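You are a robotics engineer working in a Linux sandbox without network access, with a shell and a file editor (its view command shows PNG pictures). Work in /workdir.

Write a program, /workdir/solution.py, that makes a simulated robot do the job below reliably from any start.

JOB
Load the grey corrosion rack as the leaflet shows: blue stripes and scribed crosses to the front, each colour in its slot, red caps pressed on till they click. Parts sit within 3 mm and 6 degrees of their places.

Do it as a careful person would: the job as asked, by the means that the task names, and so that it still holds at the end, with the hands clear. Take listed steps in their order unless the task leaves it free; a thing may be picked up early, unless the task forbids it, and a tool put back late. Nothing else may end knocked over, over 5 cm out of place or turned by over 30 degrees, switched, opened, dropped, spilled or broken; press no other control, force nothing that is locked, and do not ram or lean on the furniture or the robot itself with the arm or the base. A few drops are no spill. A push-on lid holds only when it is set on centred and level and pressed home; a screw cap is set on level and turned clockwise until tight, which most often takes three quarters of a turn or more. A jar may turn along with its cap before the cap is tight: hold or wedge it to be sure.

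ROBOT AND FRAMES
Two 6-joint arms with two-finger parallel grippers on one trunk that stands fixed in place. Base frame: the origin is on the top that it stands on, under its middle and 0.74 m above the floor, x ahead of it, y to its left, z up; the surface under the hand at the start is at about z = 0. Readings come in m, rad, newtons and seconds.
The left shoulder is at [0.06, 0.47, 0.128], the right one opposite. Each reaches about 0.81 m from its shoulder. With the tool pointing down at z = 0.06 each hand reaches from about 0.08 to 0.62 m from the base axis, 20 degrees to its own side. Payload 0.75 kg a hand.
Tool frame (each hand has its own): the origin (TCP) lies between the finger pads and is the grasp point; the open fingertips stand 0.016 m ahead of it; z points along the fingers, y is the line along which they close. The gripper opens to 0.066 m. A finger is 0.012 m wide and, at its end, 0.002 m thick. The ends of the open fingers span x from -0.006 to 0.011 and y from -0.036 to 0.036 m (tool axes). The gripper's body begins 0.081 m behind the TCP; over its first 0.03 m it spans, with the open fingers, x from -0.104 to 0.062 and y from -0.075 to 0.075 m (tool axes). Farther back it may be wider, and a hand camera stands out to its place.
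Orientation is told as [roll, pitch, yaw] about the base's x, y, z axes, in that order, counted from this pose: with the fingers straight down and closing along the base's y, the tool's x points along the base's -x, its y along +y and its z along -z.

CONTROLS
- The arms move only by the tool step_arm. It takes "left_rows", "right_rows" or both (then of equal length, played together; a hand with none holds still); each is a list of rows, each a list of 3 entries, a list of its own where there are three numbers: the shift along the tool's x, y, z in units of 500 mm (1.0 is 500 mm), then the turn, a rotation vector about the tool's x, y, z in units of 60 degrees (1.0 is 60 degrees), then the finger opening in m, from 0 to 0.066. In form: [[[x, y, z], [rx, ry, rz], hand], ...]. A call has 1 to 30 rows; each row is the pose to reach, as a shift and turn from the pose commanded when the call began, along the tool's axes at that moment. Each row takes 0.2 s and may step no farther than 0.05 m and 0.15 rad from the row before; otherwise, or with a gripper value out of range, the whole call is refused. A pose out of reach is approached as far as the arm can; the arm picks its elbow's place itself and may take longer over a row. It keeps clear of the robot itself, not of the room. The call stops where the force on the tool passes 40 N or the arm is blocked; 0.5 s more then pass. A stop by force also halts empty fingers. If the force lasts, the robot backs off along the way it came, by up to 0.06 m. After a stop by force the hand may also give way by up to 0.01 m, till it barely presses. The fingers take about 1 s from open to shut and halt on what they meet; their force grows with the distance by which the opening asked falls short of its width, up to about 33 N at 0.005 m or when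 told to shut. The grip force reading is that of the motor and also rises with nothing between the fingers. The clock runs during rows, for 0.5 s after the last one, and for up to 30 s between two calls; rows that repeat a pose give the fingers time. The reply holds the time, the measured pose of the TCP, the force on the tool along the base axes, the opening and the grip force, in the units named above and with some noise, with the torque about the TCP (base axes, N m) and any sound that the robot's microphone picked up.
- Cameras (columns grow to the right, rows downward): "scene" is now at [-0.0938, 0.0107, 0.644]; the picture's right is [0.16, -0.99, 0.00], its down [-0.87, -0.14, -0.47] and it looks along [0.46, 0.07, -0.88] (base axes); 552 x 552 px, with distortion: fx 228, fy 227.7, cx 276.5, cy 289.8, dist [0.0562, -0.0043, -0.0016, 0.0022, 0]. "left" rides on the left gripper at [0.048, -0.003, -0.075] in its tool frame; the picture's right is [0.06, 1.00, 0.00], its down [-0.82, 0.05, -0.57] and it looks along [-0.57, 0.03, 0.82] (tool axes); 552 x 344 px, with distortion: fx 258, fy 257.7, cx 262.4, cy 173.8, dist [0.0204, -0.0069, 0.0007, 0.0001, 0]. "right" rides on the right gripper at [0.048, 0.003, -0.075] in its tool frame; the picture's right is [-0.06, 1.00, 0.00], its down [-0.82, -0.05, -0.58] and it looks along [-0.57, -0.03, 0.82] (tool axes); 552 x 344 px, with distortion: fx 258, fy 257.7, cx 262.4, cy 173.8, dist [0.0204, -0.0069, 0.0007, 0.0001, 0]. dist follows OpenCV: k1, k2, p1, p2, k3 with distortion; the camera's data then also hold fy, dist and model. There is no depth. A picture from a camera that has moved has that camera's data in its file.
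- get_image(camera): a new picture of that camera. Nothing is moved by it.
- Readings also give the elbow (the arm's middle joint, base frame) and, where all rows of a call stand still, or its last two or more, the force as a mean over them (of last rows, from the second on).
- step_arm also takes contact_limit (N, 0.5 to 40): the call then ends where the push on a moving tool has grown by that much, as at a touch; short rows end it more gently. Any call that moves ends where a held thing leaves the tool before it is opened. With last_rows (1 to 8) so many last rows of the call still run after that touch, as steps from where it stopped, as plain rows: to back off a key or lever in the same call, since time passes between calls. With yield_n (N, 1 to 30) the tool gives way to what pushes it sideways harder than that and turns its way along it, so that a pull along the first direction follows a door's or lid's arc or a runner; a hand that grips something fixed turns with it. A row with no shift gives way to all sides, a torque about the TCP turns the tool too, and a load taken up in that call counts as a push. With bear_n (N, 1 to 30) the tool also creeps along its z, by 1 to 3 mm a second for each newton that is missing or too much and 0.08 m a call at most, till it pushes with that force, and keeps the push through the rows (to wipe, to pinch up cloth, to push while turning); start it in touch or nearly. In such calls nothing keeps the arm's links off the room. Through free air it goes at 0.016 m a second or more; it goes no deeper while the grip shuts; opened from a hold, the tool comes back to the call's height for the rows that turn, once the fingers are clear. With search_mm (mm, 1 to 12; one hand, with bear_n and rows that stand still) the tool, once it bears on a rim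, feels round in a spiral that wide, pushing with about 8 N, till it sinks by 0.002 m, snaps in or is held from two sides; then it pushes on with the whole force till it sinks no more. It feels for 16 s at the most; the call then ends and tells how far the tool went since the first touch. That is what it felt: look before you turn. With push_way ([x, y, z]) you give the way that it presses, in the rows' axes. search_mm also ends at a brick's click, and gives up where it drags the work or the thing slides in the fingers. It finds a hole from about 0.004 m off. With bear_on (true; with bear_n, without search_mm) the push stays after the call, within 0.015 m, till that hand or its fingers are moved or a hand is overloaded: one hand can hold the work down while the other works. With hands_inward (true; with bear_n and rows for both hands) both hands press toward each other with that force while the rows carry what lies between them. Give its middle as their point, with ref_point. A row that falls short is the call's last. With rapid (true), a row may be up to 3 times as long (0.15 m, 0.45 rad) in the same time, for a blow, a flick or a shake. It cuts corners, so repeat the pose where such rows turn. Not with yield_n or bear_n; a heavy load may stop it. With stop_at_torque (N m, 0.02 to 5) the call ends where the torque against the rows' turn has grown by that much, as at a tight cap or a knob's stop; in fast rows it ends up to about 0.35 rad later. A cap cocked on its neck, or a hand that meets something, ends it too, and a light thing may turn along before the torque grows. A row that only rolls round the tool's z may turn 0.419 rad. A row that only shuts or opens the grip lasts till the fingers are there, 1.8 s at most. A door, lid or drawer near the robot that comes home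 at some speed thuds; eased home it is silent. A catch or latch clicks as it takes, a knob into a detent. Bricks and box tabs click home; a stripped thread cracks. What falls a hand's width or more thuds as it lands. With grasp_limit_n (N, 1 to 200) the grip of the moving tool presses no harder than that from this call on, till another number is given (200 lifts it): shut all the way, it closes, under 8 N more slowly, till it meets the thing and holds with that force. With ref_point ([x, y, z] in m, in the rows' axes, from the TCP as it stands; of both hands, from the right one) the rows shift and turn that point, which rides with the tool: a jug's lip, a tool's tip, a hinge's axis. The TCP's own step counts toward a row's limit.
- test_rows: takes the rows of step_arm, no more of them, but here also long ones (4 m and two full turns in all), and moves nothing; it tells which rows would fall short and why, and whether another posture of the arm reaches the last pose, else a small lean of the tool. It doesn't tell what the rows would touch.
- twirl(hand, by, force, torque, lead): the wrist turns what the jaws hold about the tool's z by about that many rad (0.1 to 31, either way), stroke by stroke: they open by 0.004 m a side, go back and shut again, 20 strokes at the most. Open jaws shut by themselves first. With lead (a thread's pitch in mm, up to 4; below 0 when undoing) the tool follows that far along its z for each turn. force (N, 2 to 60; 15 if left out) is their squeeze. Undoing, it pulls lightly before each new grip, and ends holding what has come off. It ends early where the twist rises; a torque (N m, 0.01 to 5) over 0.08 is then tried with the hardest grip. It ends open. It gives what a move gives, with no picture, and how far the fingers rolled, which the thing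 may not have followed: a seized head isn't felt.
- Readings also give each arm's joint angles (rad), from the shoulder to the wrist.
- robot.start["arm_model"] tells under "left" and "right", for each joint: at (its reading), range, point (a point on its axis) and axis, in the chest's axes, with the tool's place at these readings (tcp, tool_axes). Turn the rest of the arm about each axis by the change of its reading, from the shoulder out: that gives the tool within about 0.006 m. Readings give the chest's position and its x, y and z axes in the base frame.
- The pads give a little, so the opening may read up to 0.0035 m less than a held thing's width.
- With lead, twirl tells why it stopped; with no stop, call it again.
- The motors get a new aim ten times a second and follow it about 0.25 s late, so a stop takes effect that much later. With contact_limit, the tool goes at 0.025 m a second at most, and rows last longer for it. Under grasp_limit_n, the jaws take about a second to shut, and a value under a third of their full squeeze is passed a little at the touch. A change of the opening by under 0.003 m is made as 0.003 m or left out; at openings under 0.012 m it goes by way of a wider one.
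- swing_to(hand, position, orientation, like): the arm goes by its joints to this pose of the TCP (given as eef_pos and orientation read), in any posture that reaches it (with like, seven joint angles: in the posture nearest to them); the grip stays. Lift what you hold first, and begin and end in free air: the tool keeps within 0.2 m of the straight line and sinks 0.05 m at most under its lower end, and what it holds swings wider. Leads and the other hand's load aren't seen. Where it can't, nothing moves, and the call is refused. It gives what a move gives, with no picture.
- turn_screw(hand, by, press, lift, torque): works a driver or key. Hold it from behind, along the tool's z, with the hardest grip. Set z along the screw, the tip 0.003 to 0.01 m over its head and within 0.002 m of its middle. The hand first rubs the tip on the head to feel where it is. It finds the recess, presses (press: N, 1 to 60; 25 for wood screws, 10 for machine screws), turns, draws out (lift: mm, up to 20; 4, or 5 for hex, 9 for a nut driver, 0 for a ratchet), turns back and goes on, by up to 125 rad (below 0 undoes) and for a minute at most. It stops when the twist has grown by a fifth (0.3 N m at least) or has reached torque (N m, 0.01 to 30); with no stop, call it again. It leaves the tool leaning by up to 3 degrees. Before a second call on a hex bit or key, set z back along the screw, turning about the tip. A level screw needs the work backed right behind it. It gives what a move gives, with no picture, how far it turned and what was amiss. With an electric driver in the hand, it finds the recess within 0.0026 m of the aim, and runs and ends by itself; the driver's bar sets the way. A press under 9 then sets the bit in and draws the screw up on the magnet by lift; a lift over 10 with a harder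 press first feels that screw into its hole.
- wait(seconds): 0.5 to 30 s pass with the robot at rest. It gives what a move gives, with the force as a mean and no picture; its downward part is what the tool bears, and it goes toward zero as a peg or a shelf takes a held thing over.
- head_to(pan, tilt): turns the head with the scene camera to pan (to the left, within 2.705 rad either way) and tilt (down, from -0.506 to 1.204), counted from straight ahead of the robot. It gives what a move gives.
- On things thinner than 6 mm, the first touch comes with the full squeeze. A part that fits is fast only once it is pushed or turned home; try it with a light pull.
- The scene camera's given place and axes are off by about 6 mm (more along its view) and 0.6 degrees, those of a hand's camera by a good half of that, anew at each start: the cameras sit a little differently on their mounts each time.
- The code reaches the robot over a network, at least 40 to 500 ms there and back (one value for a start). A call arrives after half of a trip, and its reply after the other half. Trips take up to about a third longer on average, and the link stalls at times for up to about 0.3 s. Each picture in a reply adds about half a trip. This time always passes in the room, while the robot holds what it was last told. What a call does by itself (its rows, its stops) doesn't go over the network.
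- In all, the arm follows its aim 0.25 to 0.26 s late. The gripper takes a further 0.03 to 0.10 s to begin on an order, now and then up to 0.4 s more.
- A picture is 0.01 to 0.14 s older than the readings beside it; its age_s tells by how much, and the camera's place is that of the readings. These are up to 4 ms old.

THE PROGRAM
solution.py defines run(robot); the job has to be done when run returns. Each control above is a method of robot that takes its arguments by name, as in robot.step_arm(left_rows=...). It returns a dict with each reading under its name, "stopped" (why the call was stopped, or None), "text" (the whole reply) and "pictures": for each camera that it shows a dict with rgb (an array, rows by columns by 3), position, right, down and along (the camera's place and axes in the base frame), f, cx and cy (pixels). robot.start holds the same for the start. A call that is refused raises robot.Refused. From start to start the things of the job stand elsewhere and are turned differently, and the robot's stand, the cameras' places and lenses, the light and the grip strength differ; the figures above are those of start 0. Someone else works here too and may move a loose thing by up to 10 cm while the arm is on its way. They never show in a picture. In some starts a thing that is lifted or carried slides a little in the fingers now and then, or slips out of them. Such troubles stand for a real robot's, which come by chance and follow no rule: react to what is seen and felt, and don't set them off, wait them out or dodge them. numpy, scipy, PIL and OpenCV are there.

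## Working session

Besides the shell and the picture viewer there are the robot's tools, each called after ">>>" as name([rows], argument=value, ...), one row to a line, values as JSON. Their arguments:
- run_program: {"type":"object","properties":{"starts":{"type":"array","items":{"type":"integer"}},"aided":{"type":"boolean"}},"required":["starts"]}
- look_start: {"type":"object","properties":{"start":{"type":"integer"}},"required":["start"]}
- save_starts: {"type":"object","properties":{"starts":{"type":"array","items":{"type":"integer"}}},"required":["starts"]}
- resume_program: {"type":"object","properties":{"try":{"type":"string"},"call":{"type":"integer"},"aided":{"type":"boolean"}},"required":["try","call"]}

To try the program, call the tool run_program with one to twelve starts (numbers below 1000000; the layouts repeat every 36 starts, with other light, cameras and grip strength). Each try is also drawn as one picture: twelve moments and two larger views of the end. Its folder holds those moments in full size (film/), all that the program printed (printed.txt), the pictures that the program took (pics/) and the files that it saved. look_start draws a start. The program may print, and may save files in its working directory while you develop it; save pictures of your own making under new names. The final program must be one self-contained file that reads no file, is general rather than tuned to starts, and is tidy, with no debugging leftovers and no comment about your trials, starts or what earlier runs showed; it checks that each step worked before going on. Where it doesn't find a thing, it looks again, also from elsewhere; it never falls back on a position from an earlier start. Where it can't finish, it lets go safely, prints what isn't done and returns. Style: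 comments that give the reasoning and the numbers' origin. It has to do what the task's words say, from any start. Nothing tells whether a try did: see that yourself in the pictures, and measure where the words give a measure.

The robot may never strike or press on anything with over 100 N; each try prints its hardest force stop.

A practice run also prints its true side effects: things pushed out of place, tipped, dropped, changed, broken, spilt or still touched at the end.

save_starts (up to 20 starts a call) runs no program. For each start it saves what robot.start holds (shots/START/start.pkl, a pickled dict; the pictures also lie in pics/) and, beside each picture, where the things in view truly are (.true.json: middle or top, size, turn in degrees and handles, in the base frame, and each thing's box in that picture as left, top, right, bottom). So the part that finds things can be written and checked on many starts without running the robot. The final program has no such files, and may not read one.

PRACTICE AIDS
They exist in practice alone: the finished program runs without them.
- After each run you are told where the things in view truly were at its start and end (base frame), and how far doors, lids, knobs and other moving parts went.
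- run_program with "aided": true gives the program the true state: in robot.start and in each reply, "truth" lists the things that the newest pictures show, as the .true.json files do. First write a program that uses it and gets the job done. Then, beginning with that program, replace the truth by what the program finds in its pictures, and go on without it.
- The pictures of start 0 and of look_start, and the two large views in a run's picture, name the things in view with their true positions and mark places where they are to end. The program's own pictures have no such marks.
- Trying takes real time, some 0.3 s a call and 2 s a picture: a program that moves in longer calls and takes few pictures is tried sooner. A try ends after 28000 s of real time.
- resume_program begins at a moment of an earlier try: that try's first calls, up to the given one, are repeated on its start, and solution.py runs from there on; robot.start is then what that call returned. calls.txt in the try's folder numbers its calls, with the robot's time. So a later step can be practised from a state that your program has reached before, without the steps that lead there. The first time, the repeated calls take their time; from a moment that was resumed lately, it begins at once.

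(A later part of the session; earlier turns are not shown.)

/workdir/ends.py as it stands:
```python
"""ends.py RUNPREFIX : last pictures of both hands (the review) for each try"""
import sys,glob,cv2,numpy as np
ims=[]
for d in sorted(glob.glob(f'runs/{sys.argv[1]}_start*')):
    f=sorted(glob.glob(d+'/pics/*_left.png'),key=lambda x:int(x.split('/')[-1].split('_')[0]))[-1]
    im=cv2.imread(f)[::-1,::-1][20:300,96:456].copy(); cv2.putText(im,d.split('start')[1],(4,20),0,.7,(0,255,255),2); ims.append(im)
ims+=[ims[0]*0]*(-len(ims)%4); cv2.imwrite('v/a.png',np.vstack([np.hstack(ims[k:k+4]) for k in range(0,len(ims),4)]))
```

```bash
cd /workdir && md5sum solution.py v/final_b.py && ls runs | tail -8 && cat runs/055_start1031/printed.txt && wc -l solution.py && python ends.py 055
```

```text
35de60d2860cd79a1a93b8d93585071c  solution.py
35de60d2860cd79a1a93b8d93585071c  v/final_b.py
054_start1024
054_start1025
055_start1026
055_start1027
055_start1028
055_start1029
055_start1030
055_start1031
Trying again, as the cap has slid in the fingers.
Trying again, as the cap has slid in the fingers.
Trying again, as the cap has slid in the fingers.
Trying again, as the left arm has no free way.
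Trying again, as the left arm has no free way.
Trying again, as the left arm has no free way.
Trying again, as the left arm has no free way.
Trying again, as the left arm has no free way.
Trying again, as the left arm has no free way.
Trying again, as the left arm has no free way.
Trying again, as the left arm has no free way.
Trying again, as the left arm has no free way.
Trying again, as the left arm has no free way.
Trying again, as the left arm has no free way.
Trying again, as the left arm has no free way.
Trying again, as there is no free spot for the bar.
Trying again, as there is no free spot for the bar.
Trying again, as there is no free spot for the bar.
Trying again, as the yellow panel lies otherwise than it seemed.
Trying again, as the yellow panel lies otherwise than it seemed.
Not done: bars, panels of the front row.
3039 solution.py
```

```bash
cd /workdir && cat res.py && cat pm.py && grep -n "^class \|^def \|    def " solution.py
```

```text
"""python res.py run call [run call ...]: writes a solution.py that resumes from those checkpoints (by start); python res.py : plain dev wrapper"""
import sys,glob,os
H="import sys; sys.path[:0]=['/workdir']\nimport dev\n"; F="def run(robot): dev.main(robot,script)\n"
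if len(sys.argv)==1: s="def script(C,robot): C.run(robot)\n"
else:
    D={}
    for run,call in zip(sys.argv[1::2],sys.argv[2::2]):
        cks=sorted(int(f[-8:-4]) for f in glob.glob(f'runs/{run}/ck*.pkl')); n=max(c for c in cks if c<=int(call))
        base=int(open(f'runs/{run}/base.txt').read()) if os.path.exists(f'runs/{run}/base.txt') else 0
        print(run,'resume at call',n+base); D[int(run.split('start')[1])]=(f'/workdir/runs/{run}/ck{n:04d}.pkl',n+base)
    s=f"def script(C,robot): dev.resume(C,robot,*{D}[dev.start_no()])\n"
open('solution.py','w').write(H+s+F)
import sys,cv2,numpy as np
ims=[]
for a in sys.argv[2:]:
    s,n=a.split(':'); f=f'runs/{sys.argv[1]}_start{s}/pics/{int(n[:-1]):03d}_{dict(L="left",R="right",S="scene")[n[-1]]}.png'
    im=cv2.imread(f)
    im=im[100:444] if n[-1]=='S' else im[::-1,::-1]
    im=cv2.resize(im,(386,240),interpolation=cv2.INTER_AREA); cv2.putText(im,a,(4,20),0,.6,(0,255,255),2); ims.append(im)
ims+=[ims[0]*0]*(-len(ims)%4); cv2.imwrite('v/a.png',np.vstack([np.hstack(ims[k:k+4]) for k in range(0,len(ims),4)]))
25:class Trouble(Exception):
29:class Refusal(Trouble):
37:def rot_x(a):
42:def rot_y(a):
47:def rot_z(a):
52:def rot_of(vector):
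56:def vector_of(R):
60:def pose(R=np.eye(3), p=(0, 0, 0)):
66:def at(x=0.0, y=0.0, z=0.0, yaw=0.0):
70:def inv(T):
74:def apply(T, points):
78:def shifted(T, step):
83:def nudged(T, x):
88:def difference(A, B):
94:def spread(shift, turn):
99:def exceeds(x, shift, turn):
104:def yaw_of(T):
108:def heading(v):
112:def unit(v):
116:def angle(u, v):
134:def shoulder(hand):
138:def chain(hand, q):
152:def forward(hand, q):
156:def jacobian(hand, q):
161:def postures(hand, T):
178:def tool_pose(p, yaw=0.0, tilt=0.0, spin=0.0):
183:def gravity_torque(hand, q, load=0.0):
212:class Arm:
215:    def __init__(self, robot, hand):
228:    def read(self, reply):
241:    def true_pose(self, q, errors=None):
247:    def camera_pose(self, q, errors=None):
251:    def solutions(self, T, margin=0.08):
258:    def solve(self, T, near):
264:    def lag(self, q):
270:    def command(self, control, aim, **arguments):
282:    def send(self, aims, opening=None, **options):
284:        def rows_between(a, b):
297:    def follow(self, path, rest=True, learn=False):
311:    def line(self, T, step=0.012, point=(0, 0, 0), **options):
331:    def settle(self, T, points, tolerance, slack):
347:    def glide(self, corners):
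361:    def wipe(self, step):
367:    def anchor(self, q):
381:    def fingers(self, opening, **options):
384:    def pinch(self, force):
391:    def grips(self, width):
396:    def relax(self):
406:class Shape:
409:    def __init__(self, step=3):
414:    def _add(self, points, tangents):
419:    def line(self, a, b):
424:    def rectangle(self, x0, x1, y0, y1, z):
430:    def ring(self, x, y, z, r):
435:    def box(self, x0, x1, y0, y1, z0, z1, edges=True):
444:    def cone(self, x, y, z0, r0, z1, r1=None):
448:    def socket(self, x, y, z0, z1, outer, inner):
452:    def finish(self):
464:    def surface(self, step):
478:    def edges(self, eye):
493:    def hides(self, points, eye, skin=0.3 * MM):
511:    def distance(self, points):
533:def rack_shape():
547:def tray_shape():
559:def stand_shape():
568:def bar_shape():
581:def panel_shape():
589:def rod_shape():
594:def cap_shape():
600:def tube_shape():
605:def funnel_shape():
610:def leaflet_shape():
620:def lying(tilt, height):
625:def rolled(roll):
631:class Kind:
632:    def __init__(self, name, shape, colour, rests=(STANDING,), turned=False, swivel=180):
653:class Thing:
656:    def __init__(self, kind, T, carrier=None, colour=None):
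669:    def T(self):
673:    def T(self, T):
680:    def middle(self):
684:    def astray(self):
687:    def put(self, T, carrier=None, seat=None):
693:    def off_home(self, T):
701:    def __str__(self):
709:class Seat:
712:    def __init__(self, kind, carrier, local, depth, colour=None, entries=None):
718:    def pose(self, local=None):
723:def socket(kind, carrier, xy, floor, rim):
727:def cap_seat(rod):
732:def funnel_seat(tube):
738:def slot(bar, y, colour):
741:    def leaning(lean, depth):
755:def finger_shape(side):
763:def hand_shape():
773:def mount_shape():
788:def arm_parts(arm, q, gap):
797:def body(arm, q=None):
809:def ramp(x, low, high):
813:class View:
816:    def __init__(self, picture):
831:    def eye(self):
834:    def pixels(self, points):
843:    def project(self, points):
846:    def rays(self, uv):
851:    def on_level(self, uv, z):
856:    def lookup(self, image, uv):
860:    def sees(self, uv, border=2):
864:    def paint(self, hulls, grow=0):
876:    def covered_by(self, things, grow=0):
879:    def without(self, things):
885:    def mask_fingers(self, tcp, gap, grow):
893:    def set_colours(self, table):
915:    def edges_of(self, thing, others):
933:    def without_edges(self, things):
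943:    def unexplained(self, things):
951:    def match(self, uv, normals, reach):
969:    def evidence(self, colour, blur):
983:    def best_shift(self, group, others, reach):
1005:def search(view, group, others, reach, yaws=(0,)):
1020:def sweep(views, thing, others, pads, count=3):
1039:def fit(views, group, others, frame, spread, reaches=(4, 3, 2, 1.5, 1.5), expected=None):
1086:def on_table(points):
1090:def support(things, point):
1099:def group_of(thing, things):
1105:def blobs(view, mask, kind):
1120:def coverage(view, thing, others):
1134:def showing(view, thing, others):
1140:def plausibility(view, thing, others, sunk=False):
1150:def footings(view, kind, others, uv):
1160:def recognise(view, thing, things, uv, reach):
1186:def discover(view, thing, things, tries=3):
1209:def votes(view, thing, others, points):
1227:def outlined(view, kind, turns, middles, blur):
1242:def locate(views, thing, things, spot, homes, reach=0.05):
1260:    def score(turns, middles, blur):
1269:    def climb(turns, middles):
1299:def borne_out(views, thing, things, freedom):
1317:def unspun(T):
1322:def laid_down(thing, things):
1331:def rolled_over(T, things):
1338:def samples(view, image, thing, points, others):
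1349:def average(values):
1354:def sample(view, image, thing, points, others):
1358:def read_stripe(view, bar, others):
1370:def plain_spots(x):
1375:def crossed(view, panel, others, x=-1):
1385:def slotted(view, bar, others):
1397:def flips(thing):
1403:def orient(views, thing, things):
1412:def read_panel(view, panel, others):
1481:class Room:
1484:    def __init__(self, things, floor=0.0):
1491:    def gap(self, points, most):
1503:    def spare(self, arm, q, opening, most, held=None, least=0.0):
1515:    def free(self, arm, q):
1523:    def allows(self, arm, a, b):
1528:    def hidden(self, points, eye):
1533:def strain(q):
1542:def step_up(arm, q, drift=(0, 0, 0)):
1551:def ladder(arm, q, room=None):
1571:def crossing(arm, start, goal, room):
1584:def escapes(arm, room):
1596:def route(arm, goal, room):
1610:def parked(arm):
1615:def blind(points):
1622:def viewpoints(arm, point, distances, tilts, spins=(0,)):
1633:def grasps(thing):
1648:def turns(kind, base, place):
1656:def way_out(T, depth):
1661:def stations(arm, grasp, base, places):
1670:def tightness(arm, grasp, seat, station, room):
1694:def lies_flat(thing):
1698:def shoves(arms, thing, obstacles):
1721:class Moves:
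1724:    def __init__(self, arms, thing, obstacles):
1731:    def reach(self, grasp, arm, seat, taking):
1741:    def station(self, grasp, arm, seat, taking):
1753:    def can_take(self, limit=np.inf):
1757:    def plan(self, seat, limit, source=None):
1789:class Bench:
1792:    def __init__(self, robot):
1802:    def all(self, kind):
1805:    def occupant(self, seat):
1808:    def other(self, arm):
1811:    def resting(self):
1814:    def obstacles(self):
1819:    def room(self, arm, *others):
1825:    def anchor_arms(self):
1832:    def make_room(self, arm, *postures):
1839:    def travel(self, arm, goal, first=True):
1857:    def park(self, *arms):
1861:    def face(self, arm, points, distances, elevation, ways=(), busy=(), stay=0.0, used=()):
1897:    def view(self, arm=None):
1900:    def views(self, arms):
1907:    def picture(self, arm):
1933:    def align(self, view, base, spread):
1946:    def confirm(self, views, thing, reach):
1969:    def calibration_postures(self, arm, count):
1986:    def adjust(self, sightings, start):
1989:        def unpack(x):
1993:        def misses(x):
2012:    def sighting(self, arm, q, view):
2026:    def calibrate(self):
2056:    def add(self, kind, seat=None):
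2065:    def pick_out(self, view, thing):
2073:    def find_rack(self, view):
2082:    def find_parts(self, view):
2097:    def survey(self, tilt):
2128:    def update(self, view):
2136:    def recheck(self, view, thing):
2158:    def nearest_arms(self, point):
2161:    def close_views(self, thing):
2176:    def spot_nearby(self, view, thing):
2186:    def inspect(self, thing):
2199:    def lose(self, thing):
2205:    def drop(self, thing):
2213:    def stayed(self, view, thing):
2221:    def top(self, thing):
2226:    def relocate(self):
2245:    def track_down(self, scene, thing):
2255:        def follow_up(guesses, spots=()):
2285:    def look_round(self, thing, spot):
2292:    def make_out(self, views, thing, spot):
2305:        def weigh(T, freedom):
2339:    def try_guesses(self, thing, guesses):
2352:def feet(thing):
2358:def overturned(thing):
2362:def clasped(thing, tool, gap):
2372:class Fitter(Bench):
2377:    def take_hold(self, plan):
2414:    def pick(self, plan):
2419:    def look_again(self, view, thing):
2432:    def show(self, arm):
2450:    def in_seat(self, views, thing):
2466:    def tie(self, views, base):
2479:    def stereo(self, arm, seat):
2484:    def measure_held(self, arm, seat, way=(), caution=0.07):
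2499:        def weigh(T):
2519:    def slot_entry(self, arm, T):
2535:    def insert(self, arm, seat, place):
2539:        def goal(height, aside=(0, 0, 0)):
2543:        def height():
2584:    def unpeg(self, arm, level):
2594:    def let_go(self, arm, seat, place):
2610:    def watch(self, arm, points, busy, ways, used=()):
2617:    def carry_out(self, plan):
2650:    def straighten(self, plan):
2660:    def sits(self, views, thing, guesses):
2674:    def verify(self, thing, views, released=STANDING):
2699:    def press(self, cap):
2743:    def shove(self, thing, arm, q, step):
2769:class Job(Fitter):
2772:    def __init__(self, robot):
2776:    def carries(self, thing):
2779:    def done(self, seat):
2784:    def steps(self):
2787:        def kept(carrier, name, make):
2790:        def far_first(seats, supply):
2793:        def on(seats, make):
2807:    def all_seats(self):
2812:    def spots(self, thing):
2837:    def relays(self, thing, later=(), loose=True):
2842:    def choose(self, seat, earlier, later):
2878:    def plan_aside(self, thing, later=(), away_from=None):
2887:    def plan_clearing(self, things):
2901:    def advance(self, seat, earlier, later):
2919:    def loosen(self, seat):
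2938:    def recover(self):
2950:    def review(self):
2963:    def load(self):
2986:    def begin(self):
2995:    def set_down(self, arm):
3010:    def leave(self):
3024:    def report(self):
3031:def run(robot):
```

View /workdir/v/a.png

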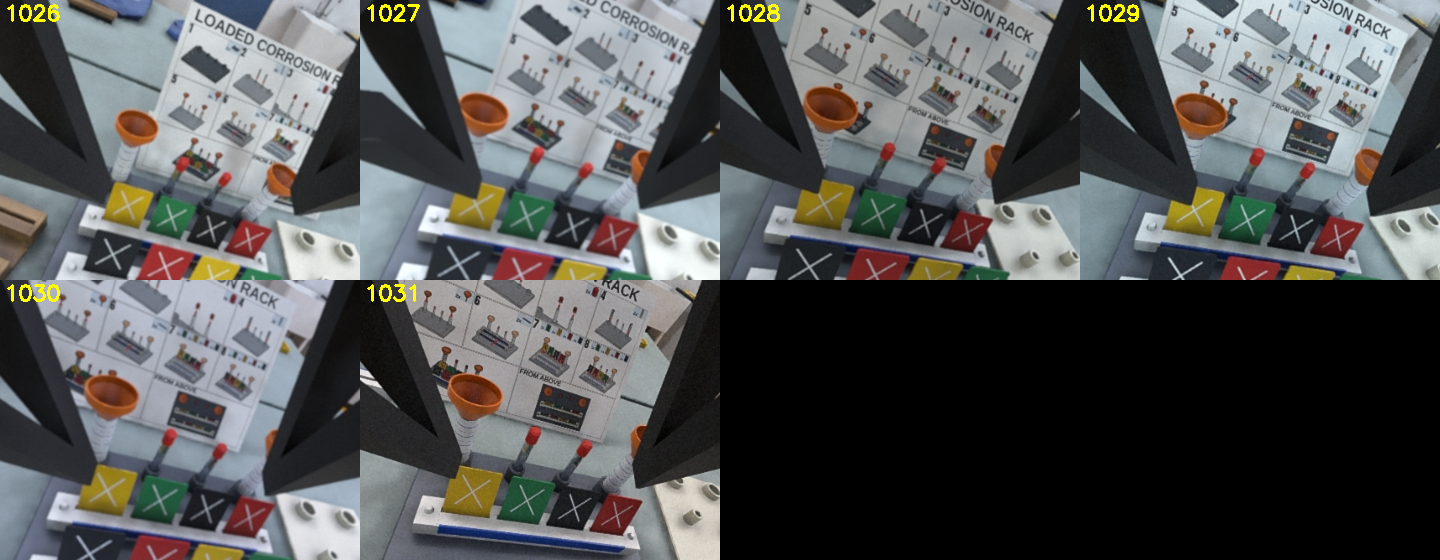

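```bash
cd /workdir && sed -n 1465,1900p solution.py
```

```text
            Grip(50, 25, [(0, 62), (0, 52)], [12], [7, 4], [90, 75, 60], [0, 180], cost=4),        # by its edges
            Grip(50, 25, [(0, 62), (0, 52)], [18], [7, 4], [90, 75, 60], [0, 180], cost=5.5, flat=True),
            Grip(50, 25, [(0, 62), (0, 52)], [20], [7, 4], [45], [0, 180], cost=8, flat=True)],
}

# Masses (kg), from how far the arm sinks under them; the other parts are too light to matter.
MASS = {ROD: 0.03, TUBE: 0.02, BAR: 0.17, PANEL: 0.02}

# How far a part can slide down between the pads and still be held: from the fingertips to its top.
SLIDE = {ROD: 0.044, TUBE: 0.034, CAP: 0.022, FUNNEL: 0.022, BAR: 0.022, PANEL: 0.026}

Grasp = namedtuple("Grasp", "cost local opening grip")      # local: the thing in the tool frame
Station = namedtuple("Station", "cost q place")             # where the fingers close or open
Plan = namedtuple("Plan", "cost arm thing grasp pick seat put")


class Room:
    """The things as obstacles, as they stand at this moment. Their heights are not in doubt."""

    def __init__(self, things, floor=0.0):
        self.things, self.floor = things, floor
        self.backs = [inv(thing.T) for thing in things]
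        corners = [apply(thing.T, thing.shape.corners) for thing in things]
        self.low = np.array([c.min(0) - thing.doubt for c, thing in zip(corners, things)])
        self.high = np.array([c.max(0) + thing.doubt * (1 - UP) for c, thing in zip(corners, things)])

    def gap(self, points, most):
        """The least distance of the points from anything, if under `most`."""
        least = min(most, points[:, 2].min() - self.floor)
        low, high = self.low - most, self.high + most
        for k in np.flatnonzero(((low < points.max(0)) & (high > points.min(0))).all(1)):
            near, thing = points[((points > low[k]) & (points < high[k])).all(1)], self.things[k]
            if len(near):
                raised = near + UP * min(thing.doubt, 2 * MM)
                beside = thing.shape.distance(apply(self.backs[k], raised)) - thing.doubt
                least = min(least, np.maximum(beside, near[:, 2] - self.high[k, 2]).min())
        return least

    def spare(self, arm, q, opening, most, held=None, least=0.0):
        """How much more than the least room the arm has at q; below 0 if too little. The figure is
        exact only between `least` and `most`."""
        parts = arm_parts(arm, q, opening)[:4]
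        if held:
            parts.append((held.kind, parts[2][1] @ held.local))
        for (kind, T), room in zip(parts, (FINGER_ROOM, FINGER_ROOM, BODY_ROOM, BODY_ROOM, 0)):
            most = self.gap(apply(T, kind.skin), most + room) - room
            if most < least:
                break
        return most

    def free(self, arm, q):
        """Is there room to travel, also for a held thing that has slid down unnoticed?"""
        if arm.held:
            slid = apply(arm.true_pose(q) @ arm.held.local, arm.held.kind.skin) - UP * SLIDE[arm.held.kind]
            if self.gap(slid, 2 * MM) < 1 * MM:
                return False
        return self.spare(arm, q, arm.gap, TRAVEL_ROOM, arm.held) > TRAVEL_ROOM - 1e-6

    def allows(self, arm, a, b):
        """Is the straight way in joint space free? It is tried about every 4 cm."""
        count = int(np.abs(b - a) @ (0.6, 0.6, 0.45, 0.2, 0.25, 0.15) / 0.04) + 3
        return all(self.free(arm, q) for q in np.linspace(a, b, count)[1:-1])

    def hidden(self, points, eye):
        return np.any([thing.shape.hides(apply(back, points), apply(back, eye))
                       for thing, back in zip(self.things, self.backs)], 0)


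def strain(q):
    """Cost of a posture: a stretched or folded elbow and a straight wrist make fine moves hard."""
    if q[2] < 0.55 or abs(q[4]) < 0.2:
        return np.inf
    over = np.array([(1.0 - q[2]) / 0.3, (q[2] - 2.6) / 0.15, (0.45 - abs(q[4])) / 0.15,
                     (q[4] - 2.0) / 0.15]).clip(0)
    return over @ over + 0.15 * q[3] ** 2 + 0.05 * q[5] ** 2 + 1.0 * (q[4] < 0)


def step_up(arm, q, drift=(0, 0, 0)):
    """The posture one rung above q, drawn in where the arm would be stretched, or None."""
    T = shifted(arm.true_pose(q), UP * 0.025 + drift)
    wrist = apply(T, (0, 0, -WRIST_TO_TCP)) - shoulder(arm.hand)
    beyond = np.hypot(*wrist[:2]) - np.sqrt(max(0.592 ** 2 - wrist[2] ** 2, 0))
    T = shifted(T, -np.clip(beyond, 0, 0.03) * unit(wrist * (1, 1, 0)))
    return next((n for n in arm.solutions(T, 0.03) if np.abs(n - q).max() < 0.5 and abs(n[4]) > 0.12), None)


def ladder(arm, q, room=None):
    """Postures that lead up from q, edging away from what is in the way. They may start in a
    tight place, but do not make it tighter."""
    spare = lambda n: room.spare(arm, n, arm.gap, TRAVEL_ROOM, arm.held, -np.inf) if room else TRAVEL_ROOM
    rungs, spares = [q], [spare(q)]
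    while arm.true_pose(rungs[-1])[2, 3] < CEILING:
        options = []
        for drift in [np.zeros(3)] + [rot_z(a * DEG)[:, 0] * 0.02 for a in range(0, 360, 45)]:
            n = step_up(arm, rungs[-1], drift)
            if n is not None:
                options.append((min(spare(n), spare((n + rungs[-1]) / 2) + 4 * MM) - 0.1 * np.linalg.norm(drift), n))
                if not drift.any() and options[0][0] >= min(TRAVEL_ROOM - 1e-6, spares[-1] - 0.5 * MM):
                    break
        if not options or max(o[0] for o in options) < min(spares[0], 2 * MM) - 3 * MM:
            break
        rungs.append(max(options, key=lambda option: option[0])[1])
        spares.append(spare(rungs[-1]))
    return rungs


def crossing(arm, start, goal, room):
    """Postures that lead up from the start, across as low as is free, and down to the goal. An
    empty hand crosses above the loose parts if it can, in case one of them has been moved."""
    ladders = [ladder(arm, q, room) for q in (start, goal)]
    above = copy(room)
    for above.floor in [room.floor] if arm.held else [max(room.floor, 0.07), room.floor]:
        ends = [[rungs[:k + 1] for k, q in enumerate(rungs) if above.free(arm, q)] for rungs in ladders]
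        for up, down in sorted(product(*ends), key=lambda pair: len(pair[0]) + len(pair[1])):
            if above.allows(arm, up[-1], down[-1]):
                return up[1:] + down[::-1]
    return None


def escapes(arm, room):
    """Short straight moves that give a hand in a tight place more room, as postures."""
    for way in (-arm.T[:3, 2], unit(UP - arm.T[:3, 2]), UP, unit(shoulder(arm.hand) + UP * 0.3 - arm.T[:3, 3])):
        path = [arm.q]
        for distance in (0.01, 0.02, 0.035, 0.05, 0.07):
            path += [q for q in arm.solutions(shifted(arm.T, way * distance), 0.03)
                     if np.abs(q - path[-1]).max() < 0.5][:1]
        now, *spare = [room.spare(arm, q, arm.gap, TRAVEL_ROOM, arm.held, -np.inf) for q in path]
        if len(spare) == 5 and min(spare) > min(now, 0) - 1 * MM and spare[-1] > now:
            yield path[1:]


def route(arm, goal, room):
    """A free way to the goal; if need be, the hand turns at a place high before its shoulder."""
    corners = crossing(arm, arm.q, goal, room)
    for turn in (0.4, -0.2, 0.9):
        if corners is None:
            way = -turn * SIDE[arm.hand]
            via = arm.solutions(tool_pose(apply(at(*shoulder(arm.hand), way), (0.3, 0, 0.22)), way, 0.6))[0]
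            first = crossing(arm, arm.q, np.r_[via[:5], arm.q[5]], room)
            second = first and crossing(arm, np.r_[via[:5], goal[5]], goal, room)
            if second and room.allows(arm, first[-1], np.r_[via[:5], goal[5]]):
                corners = first + [np.r_[via[:5], goal[5]]] + second
    return corners


def parked(arm):
    """A posture out of the scene camera's view of the things, and above them all."""
    return arm.solutions(tool_pose((0.25, 0.55 * SIDE[arm.hand], 0.28)))[0]


def blind(points):
    """Which points (tool frame) are outside the hand camera's picture or behind the open fingers."""
    x, y, z = (points - CAMERA).T
    down, aside = np.arctan2(-x, z), np.arctan2(np.abs(y), np.hypot(x, z))
    return (down < 3 * DEG) | (aside > 42 * DEG) | (down > 22 * DEG) & (aside > 15 * DEG)


def viewpoints(arm, point, distances, tilts, spins=(0,)):
    """Postures from which the hand's camera looks at the point, each with the camera's place."""
    ahead = heading(point - shoulder(arm.hand))
    for distance, tilt, turn, spin in product(distances, tilts, range(-180, 180, 30), spins):
        R = tool_pose(point, ahead + turn * DEG, tilt * DEG, spin * DEG)[:3, :3]
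        eye = point - distance * R @ SIGHT
        for q in arm.solutions(pose(R, eye - R @ CAMERA)):
            if strain(q) < 2 and q[4] > 0 and abs(q[3]) < 1.6:
                yield q, eye


def grasps(thing):
    """All ways to hold the thing, with a cost for slant and for the later choices."""
    found = []
    for grip in GRIPS[thing.kind]:
        numbered = map(enumerate, (grip.points, grip.depths, grip.plays))
        for ((a, (y, z)), (b, depth), (c, play)), slant, spin in product(product(*numbered), grip.slants, grip.spins):
            cost = grip.cost + ((slant - grip.slants[0]) / 40) ** 2 + 0.4 * (spin * slant > 0)
            for way in grip.headings[:1 + (slant > 0)]:
                tool = tool_pose((0, y * MM, z * MM), way * DEG, slant * DEG, spin * DEG)
                local = at(PAD_MIDDLE_X, 0, depth * MM) @ inv(tool) @ grip.rest
                if thing.shape.distance(apply(inv(local), HAND.skin)).min() > BODY_ROOM:
                    found.append(Grasp(cost + 1.5 * (a > 0) + 0.4 * b + c, local, (grip.width + 2 * play) * MM, grip))
    return sorted(found, key=lambda grasp: grasp.cost)


def turns(kind, base, place):
    """The place, with a round thing turned in all ways that leave the fingers closing level."""
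    if not kind.turned:
        return [place]
    upright = abs((base @ place.local)[2, 2]) > 0.9
    return [place._replace(local=place.local @ at(yaw=a * DEG)) for a in range(0, 360, 15 if upright else 180)]


def way_out(T, depth):
    """The direction in which a thing at T comes free. One that leans far is not stuck in its seat."""
    return T[:3, 2] if depth and T[2, 2] > 0.8 else UP


def stations(arm, grasp, base, places):
    found, back = [], inv(grasp.local)
    for place in places:
        tool = base @ place.local @ back
        if tool[2, 2] < 0.1:
            found += [Station(strain(q) + place.cost, q, place) for q in arm.solutions(tool)]
    return sorted((s for s in found if s.cost < np.inf), key=lambda s: s.cost)


def tightness(arm, grasp, seat, station, room):
    """Cost for the lack of room at a station and on the straight ways into and out of it."""
    T = seat.pose(station.place.local)
    tool, spare = T @ inv(grasp.local), 8 * MM
    if seat.kind is PANEL and not station.place.depth:
        tool = shifted(tool, UP * 2 * MM)       # round a flat panel, the fingertips may touch the top
    out = way_out(T, station.place.depth) * (station.place.depth + SLIDE[seat.kind])
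    for step, shares in ((-APPROACH * tool[:3, 2], (0, 0.15, 0.35, 0.65, 1)), (out, (0.3, 0.65, 1))):
        q = station.q
        for share in shares:
            found = [n for n in arm.solutions(shifted(tool, share * step), 0.05)
                     if np.abs(n - q).max() < 0.6 and n[2] > 0.45 and abs(n[4]) > 0.15]
            if not found:
                return np.inf
            q = found[0]
            spare = room.spare(arm, q, grasp.opening, spare)
            if spare < 0:
                return np.inf
            # Nothing else may lie between the fingers either, as it would be caught along.
            if not share and room.spare(arm, q, grasp.grip.width * MM, 0, least=-FINGER_ROOM) < -FINGER_ROOM:
                return np.inf
    return 2.5 * (1 - spare / (8 * MM)) ** 2


def lies_flat(thing):
    return thing.kind is PANEL and abs(thing.T[2, 0]) > 0.99


def shoves(arms, thing, obstacles):
    """Ways to push a loose thing to where a hand can take it: arm, posture beside it, and step."""
    others = [t for t in obstacles if t is not thing]
    room, skin = Room(others), apply(thing.T, thing.kind.skin) + UP * 5 * MM
    needed = min(room.gap(skin, 2 * MM), 1.9 * MM)      # it may touch something, but not get closer
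    for length, way in product((0.03, 0.06, 0.09), [rot_z(a * DEG)[:, 0] for a in range(0, 360, 30)]):
        if min(room.gap(skin + way * s, 2 * MM) for s in np.linspace(0.005, length, 8)) < needed:
            continue
        behind = thing.middle - way * np.arange(0, 0.2, MM)[:, None]
        tip = behind[np.argmax(thing.shape.distance(apply(inv(thing.T), behind)) > SHOVE_GAP)]
        if lies_flat(thing):
            tip = thing.middle + way * 0.01
        tip[2], step, options = skin[:, 2].min() + 2 * MM, way * (length + SHOVE_GAP), []
        for arm, tilt in product(arms, range(-24, 50, 8)):
            tool = tool_pose(tip, heading(tip - shoulder(arm.hand)), tilt * DEG) @ at(-PAD_MIDDLE_X, 0, -FINGERTIP_Z)
            path = [tool @ at(z=-APPROACH), tool, shifted(tool, step / 2), shifted(tool, step)]
            path = [q for T in path for q in arm.solutions(T)[:1] if strain(q) < np.inf]
            if len(path) == 4 and min(room.spare(arm, q, 0.0, MM) for q in path) > 0:
                options.append((strain(path[1]) + (tilt / 20) ** 2, arm, path[1], step))
        if options and Moves(arms, Thing(thing.kind, shifted(thing.T, way * length)), others).can_take(EASY):
            yield min(options, key=lambda option: option[0])


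class Moves:
    """Plans for moving one thing. What is found out for a grasp at one seat serves for all plans."""

    def __init__(self, arms, thing, obstacles):
        self.thing, self.room = thing, Room([t for t in obstacles if t is not thing])
        self.here = Seat(thing.kind, thing, STANDING, thing.seat.home.depth / MM if thing.seat else 0)
        self.choices = list(product(grasps(thing), arms))
        self.in_hand = [(arm.grasp._replace(cost=0.0, local=thing.local), arm) for arm in arms if arm.held is thing]
        self.reached, self.best = {}, {}

    def reach(self, grasp, arm, seat, taking):
        """The postures for taking the thing from the seat or putting it there, room apart."""
        key = id(grasp), arm, seat, taking
        if key not in self.reached:
            base = seat.pose(STANDING)
            places = [p for place in ([seat.home] if taking else seat.entries) for p in turns(seat.kind, base, place)]
            steep = taking and grasp.grip.flat and abs(seat.pose()[2, 0]) < np.cos(20 * DEG)
            self.reached[key] = [] if steep else stations(arm, grasp, base, places)
        return self.reached[key]

    def station(self, grasp, arm, seat, taking):
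        """The cheapest of these postures with the room counted in, or None."""
        key = id(grasp), arm, seat, taking
        if key not in self.best:
            best = Station(HARDEST, None, None)
            for station in self.reach(grasp, arm, seat, taking):
                if station.cost < best.cost:
                    cost = station.cost + tightness(arm, grasp, seat, station, self.room)
                    best = station._replace(cost=cost) if cost < best.cost else best
            self.best[key] = best if best.place else None
        return self.best[key]

    def can_take(self, limit=np.inf):
        found = (self.station(*choice, self.here, True) for choice in self.choices)
        return bool(self.in_hand) or any(station and station.cost < limit for station in found)

    def plan(self, seat, limit, source=None):
        """The cheapest way under `limit` to bring the thing to the seat, or None. It is taken from
        the seat `source` if that is given, else from where it is, which may be in a hand."""
        held, best = self.in_hand and not source, None
        ends = [(seat, False), (source, True)] if source else [(self.here, True)] * (not held) + [(seat, False)]
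        for grasp, arm in self.in_hand if held else self.choices:
            cost = grasp.cost + sum(4.0 if s is seat else 1.5 for a, local, s in self.thing.failures
                                    if a is arm and np.allclose(local, grasp.local, atol=0.05))
            if cost >= limit or not all(self.reach(grasp, arm, *end) for end in ends):
                continue
            if cost + sum(self.reach(grasp, arm, *end)[0].cost for end in ends) < limit and all(
                    self.station(grasp, arm, *end) for end in ends):
                chosen = {end[1]: self.station(grasp, arm, *end) for end in ends}
                cost += sum(station.cost for station in chosen.values())
                if cost < limit:
                    best, limit = Plan(cost, arm, self.thing, grasp, chosen.get(True), seat, chosen[False]), cost
        return best


# ----------------------------------------------------------------------------------------------
# The bench: what is known of it, and how the robot looks at it and moves over it
# ----------------------------------------------------------------------------------------------

FOUND = 0.45            # share of a model's edge points that must lie on edges in the picture
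CERTAIN = 0.62          # a share that the edges of other things do not reach by chance
SURE = 0.65             # score of recognise(): true finds reach 0.8 to 2, chance ones about 0.4
SCENE_DOUBT = 8 * MM    # the scene camera has 3 mm a pixel, and is corrected on the rack alone
TALLEST = 0.12          # a tube in the tray
# Expected size of the errors of an arm: joint offsets, flex, camera mount, base.
ERROR_SPREAD = np.r_[[0.03] * 6, np.array([1, 1, 2, 10, 10, 1]) * 1e-3, [3 * MM] * 3, [0.006] * 3, [1.5 * MM] * 3]


class Bench:
    """Keeps track of where all things are, and moves the arms among them."""

    def __init__(self, robot):
        self.robot = robot
        self.arms = [Arm(robot, hand) for hand in SIDE]
        self.things, self.mounts = [], Thing(MOUNTS, STANDING)
        self.lost = []          # things that are not where they were thought to be
        self.floor = TALLEST    # while some thing's place is unknown, the hands keep above this
        self.scene_error = np.zeros(6)
        self.table_colour = {}
        self.sources = []       # the seats in which the parts come

    def all(self, kind):
        return [thing for thing in self.things if thing.kind is kind]

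    def occupant(self, seat):
        return next((thing for thing in self.things if thing.seat is seat), None)

    def other(self, arm):
        return self.arms[arm is self.arms[0]]

    def resting(self):
        return [t for t in self.things if not isinstance(t.carrier, Arm)]

    def obstacles(self):
        return self.resting() + [self.mounts]

    # ---- moving ------------------------------------------------------------------------------

    def room(self, arm, *others):
        """What the arm has to keep clear of, with the other arm also in these postures."""
        other = self.other(arm)
        limbs = [part for q in (other.q, *others) for part in body(other, q)]
        return Room(self.obstacles() + limbs + [other.held] * bool(other.held), self.floor)

    def anchor_arms(self):
        """A stop of either arm changes the commanded poses of both. Returns whether there was one."""
        stopped = not all(arm.anchored for arm in self.arms)
        for arm in self.arms * stopped:
            arm.anchor(arm.q)
        return stopped

    def make_room(self, arm, *postures):
        """Park the other arm if it is in the way of these postures."""
        other = self.other(arm)
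        limbs = Room(body(other) + [other.held] * bool(other.held), -1.0)
        if min(limbs.spare(arm, q, arm.gap, TRAVEL_ROOM, arm.held) for q in postures) < TRAVEL_ROOM / 3:
            self.travel(other, parked(other), first=False)

    def travel(self, arm, goal, first=True):
        """If there is no free way, the arm backs out, and then the other one makes room."""
        arm.watching = False
        if np.abs(goal - arm.q).max() < 0.02:
            return
        if first:
            self.make_room(arm, goal)
        corners = route(arm, goal, self.room(arm))
        if corners is None:
            arm.follow(next(escapes(arm, self.room(arm)), [arm.q]), rest=False)
            corners = route(arm, goal, self.room(arm))
        if corners is None and first:
            self.travel(self.other(arm), parked(self.other(arm)), first=False)
            corners = route(arm, goal, self.room(arm))
        if corners is None:
            raise Trouble(f"the {arm.hand} arm has no free way")
        arm.glide(corners)

    def park(self, *arms):
        for arm in arms or sorted(self.arms, key=lambda a: -a.T[1, 3] * SIDE[a.hand]):
            self.travel(arm, parked(arm))

    def face(self, arm, points, distances, elevation, ways=(), busy=(), stay=0.0, used=()):
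        """Bring the hand's camera to where it sees the points, looking down at about that angle
        and towards one of these headings, and from none of the places `used` already. The other
        arm is going to be in the postures `busy`."""
        other = self.other(arm)
        middle, room = points.mean(0), self.room(arm, *ladder(other, other.q)[::-3], *busy)
        sight = Room([t for t in self.obstacles() if t.kind is not MOUNTS]
                     + [part for q in busy[-1:] or [None] for part in body(other, q)])
        options = [(strain(q) + 0.3 * np.abs(q - arm.q).sum(), q, eye)
                   for q, eye in viewpoints(arm, middle, distances, range(-10, 50, 12), (0, 60, -60))]
        eye = apply(arm.T, CAMERA)
        aimed = angle(middle - eye, arm.T[:3, :3] @ SIGHT) < 0.25
        if stay and aimed and np.linalg.norm(middle - eye) < 1.2 * max(distances):
            options.append((-stay, arm.q, eye))
        ranked = []
        for cost, q, eye in options:
            cost += ((np.pi / 2 - angle(eye - middle, UP) - elevation * DEG) / 0.25) ** 2
            cost += 10 * np.linalg.norm(eye - middle)
            cost += 6 * min([1 - np.cos(heading(middle - eye) - way) for way in ways], default=0)
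            cost += sum(8 * np.exp(-(angle(eye - middle, place - middle) / 0.3) ** 2) for place in used)
            ranked.append((cost, q, eye))
        best, limit, opening = None, np.inf, arm.gap if arm.held else WIDE_OPEN
        for cost, q, eye in sorted(ranked, key=lambda option: option[0]):
            if cost >= limit:
                break
            if room.spare(arm, q, opening, TRAVEL_ROOM + 5 * MM, arm.held) > TRAVEL_ROOM:
                cost += 10 * (sight.hidden(points, eye) | blind(apply(inv(arm.true_pose(q)), points))).mean()
                best, limit = (q, cost) if cost < limit else (best, limit)
        if best is not None:
            self.travel(arm, best)
            if arm.gap < opening - 4 * MM:
                arm.fingers(opening)
        return best is not None

    # ---- pictures ----------------------------------------------------------------------------

    def view(self, arm=None):
        return self.views([arm])[0]

    def views(self, arms):
```

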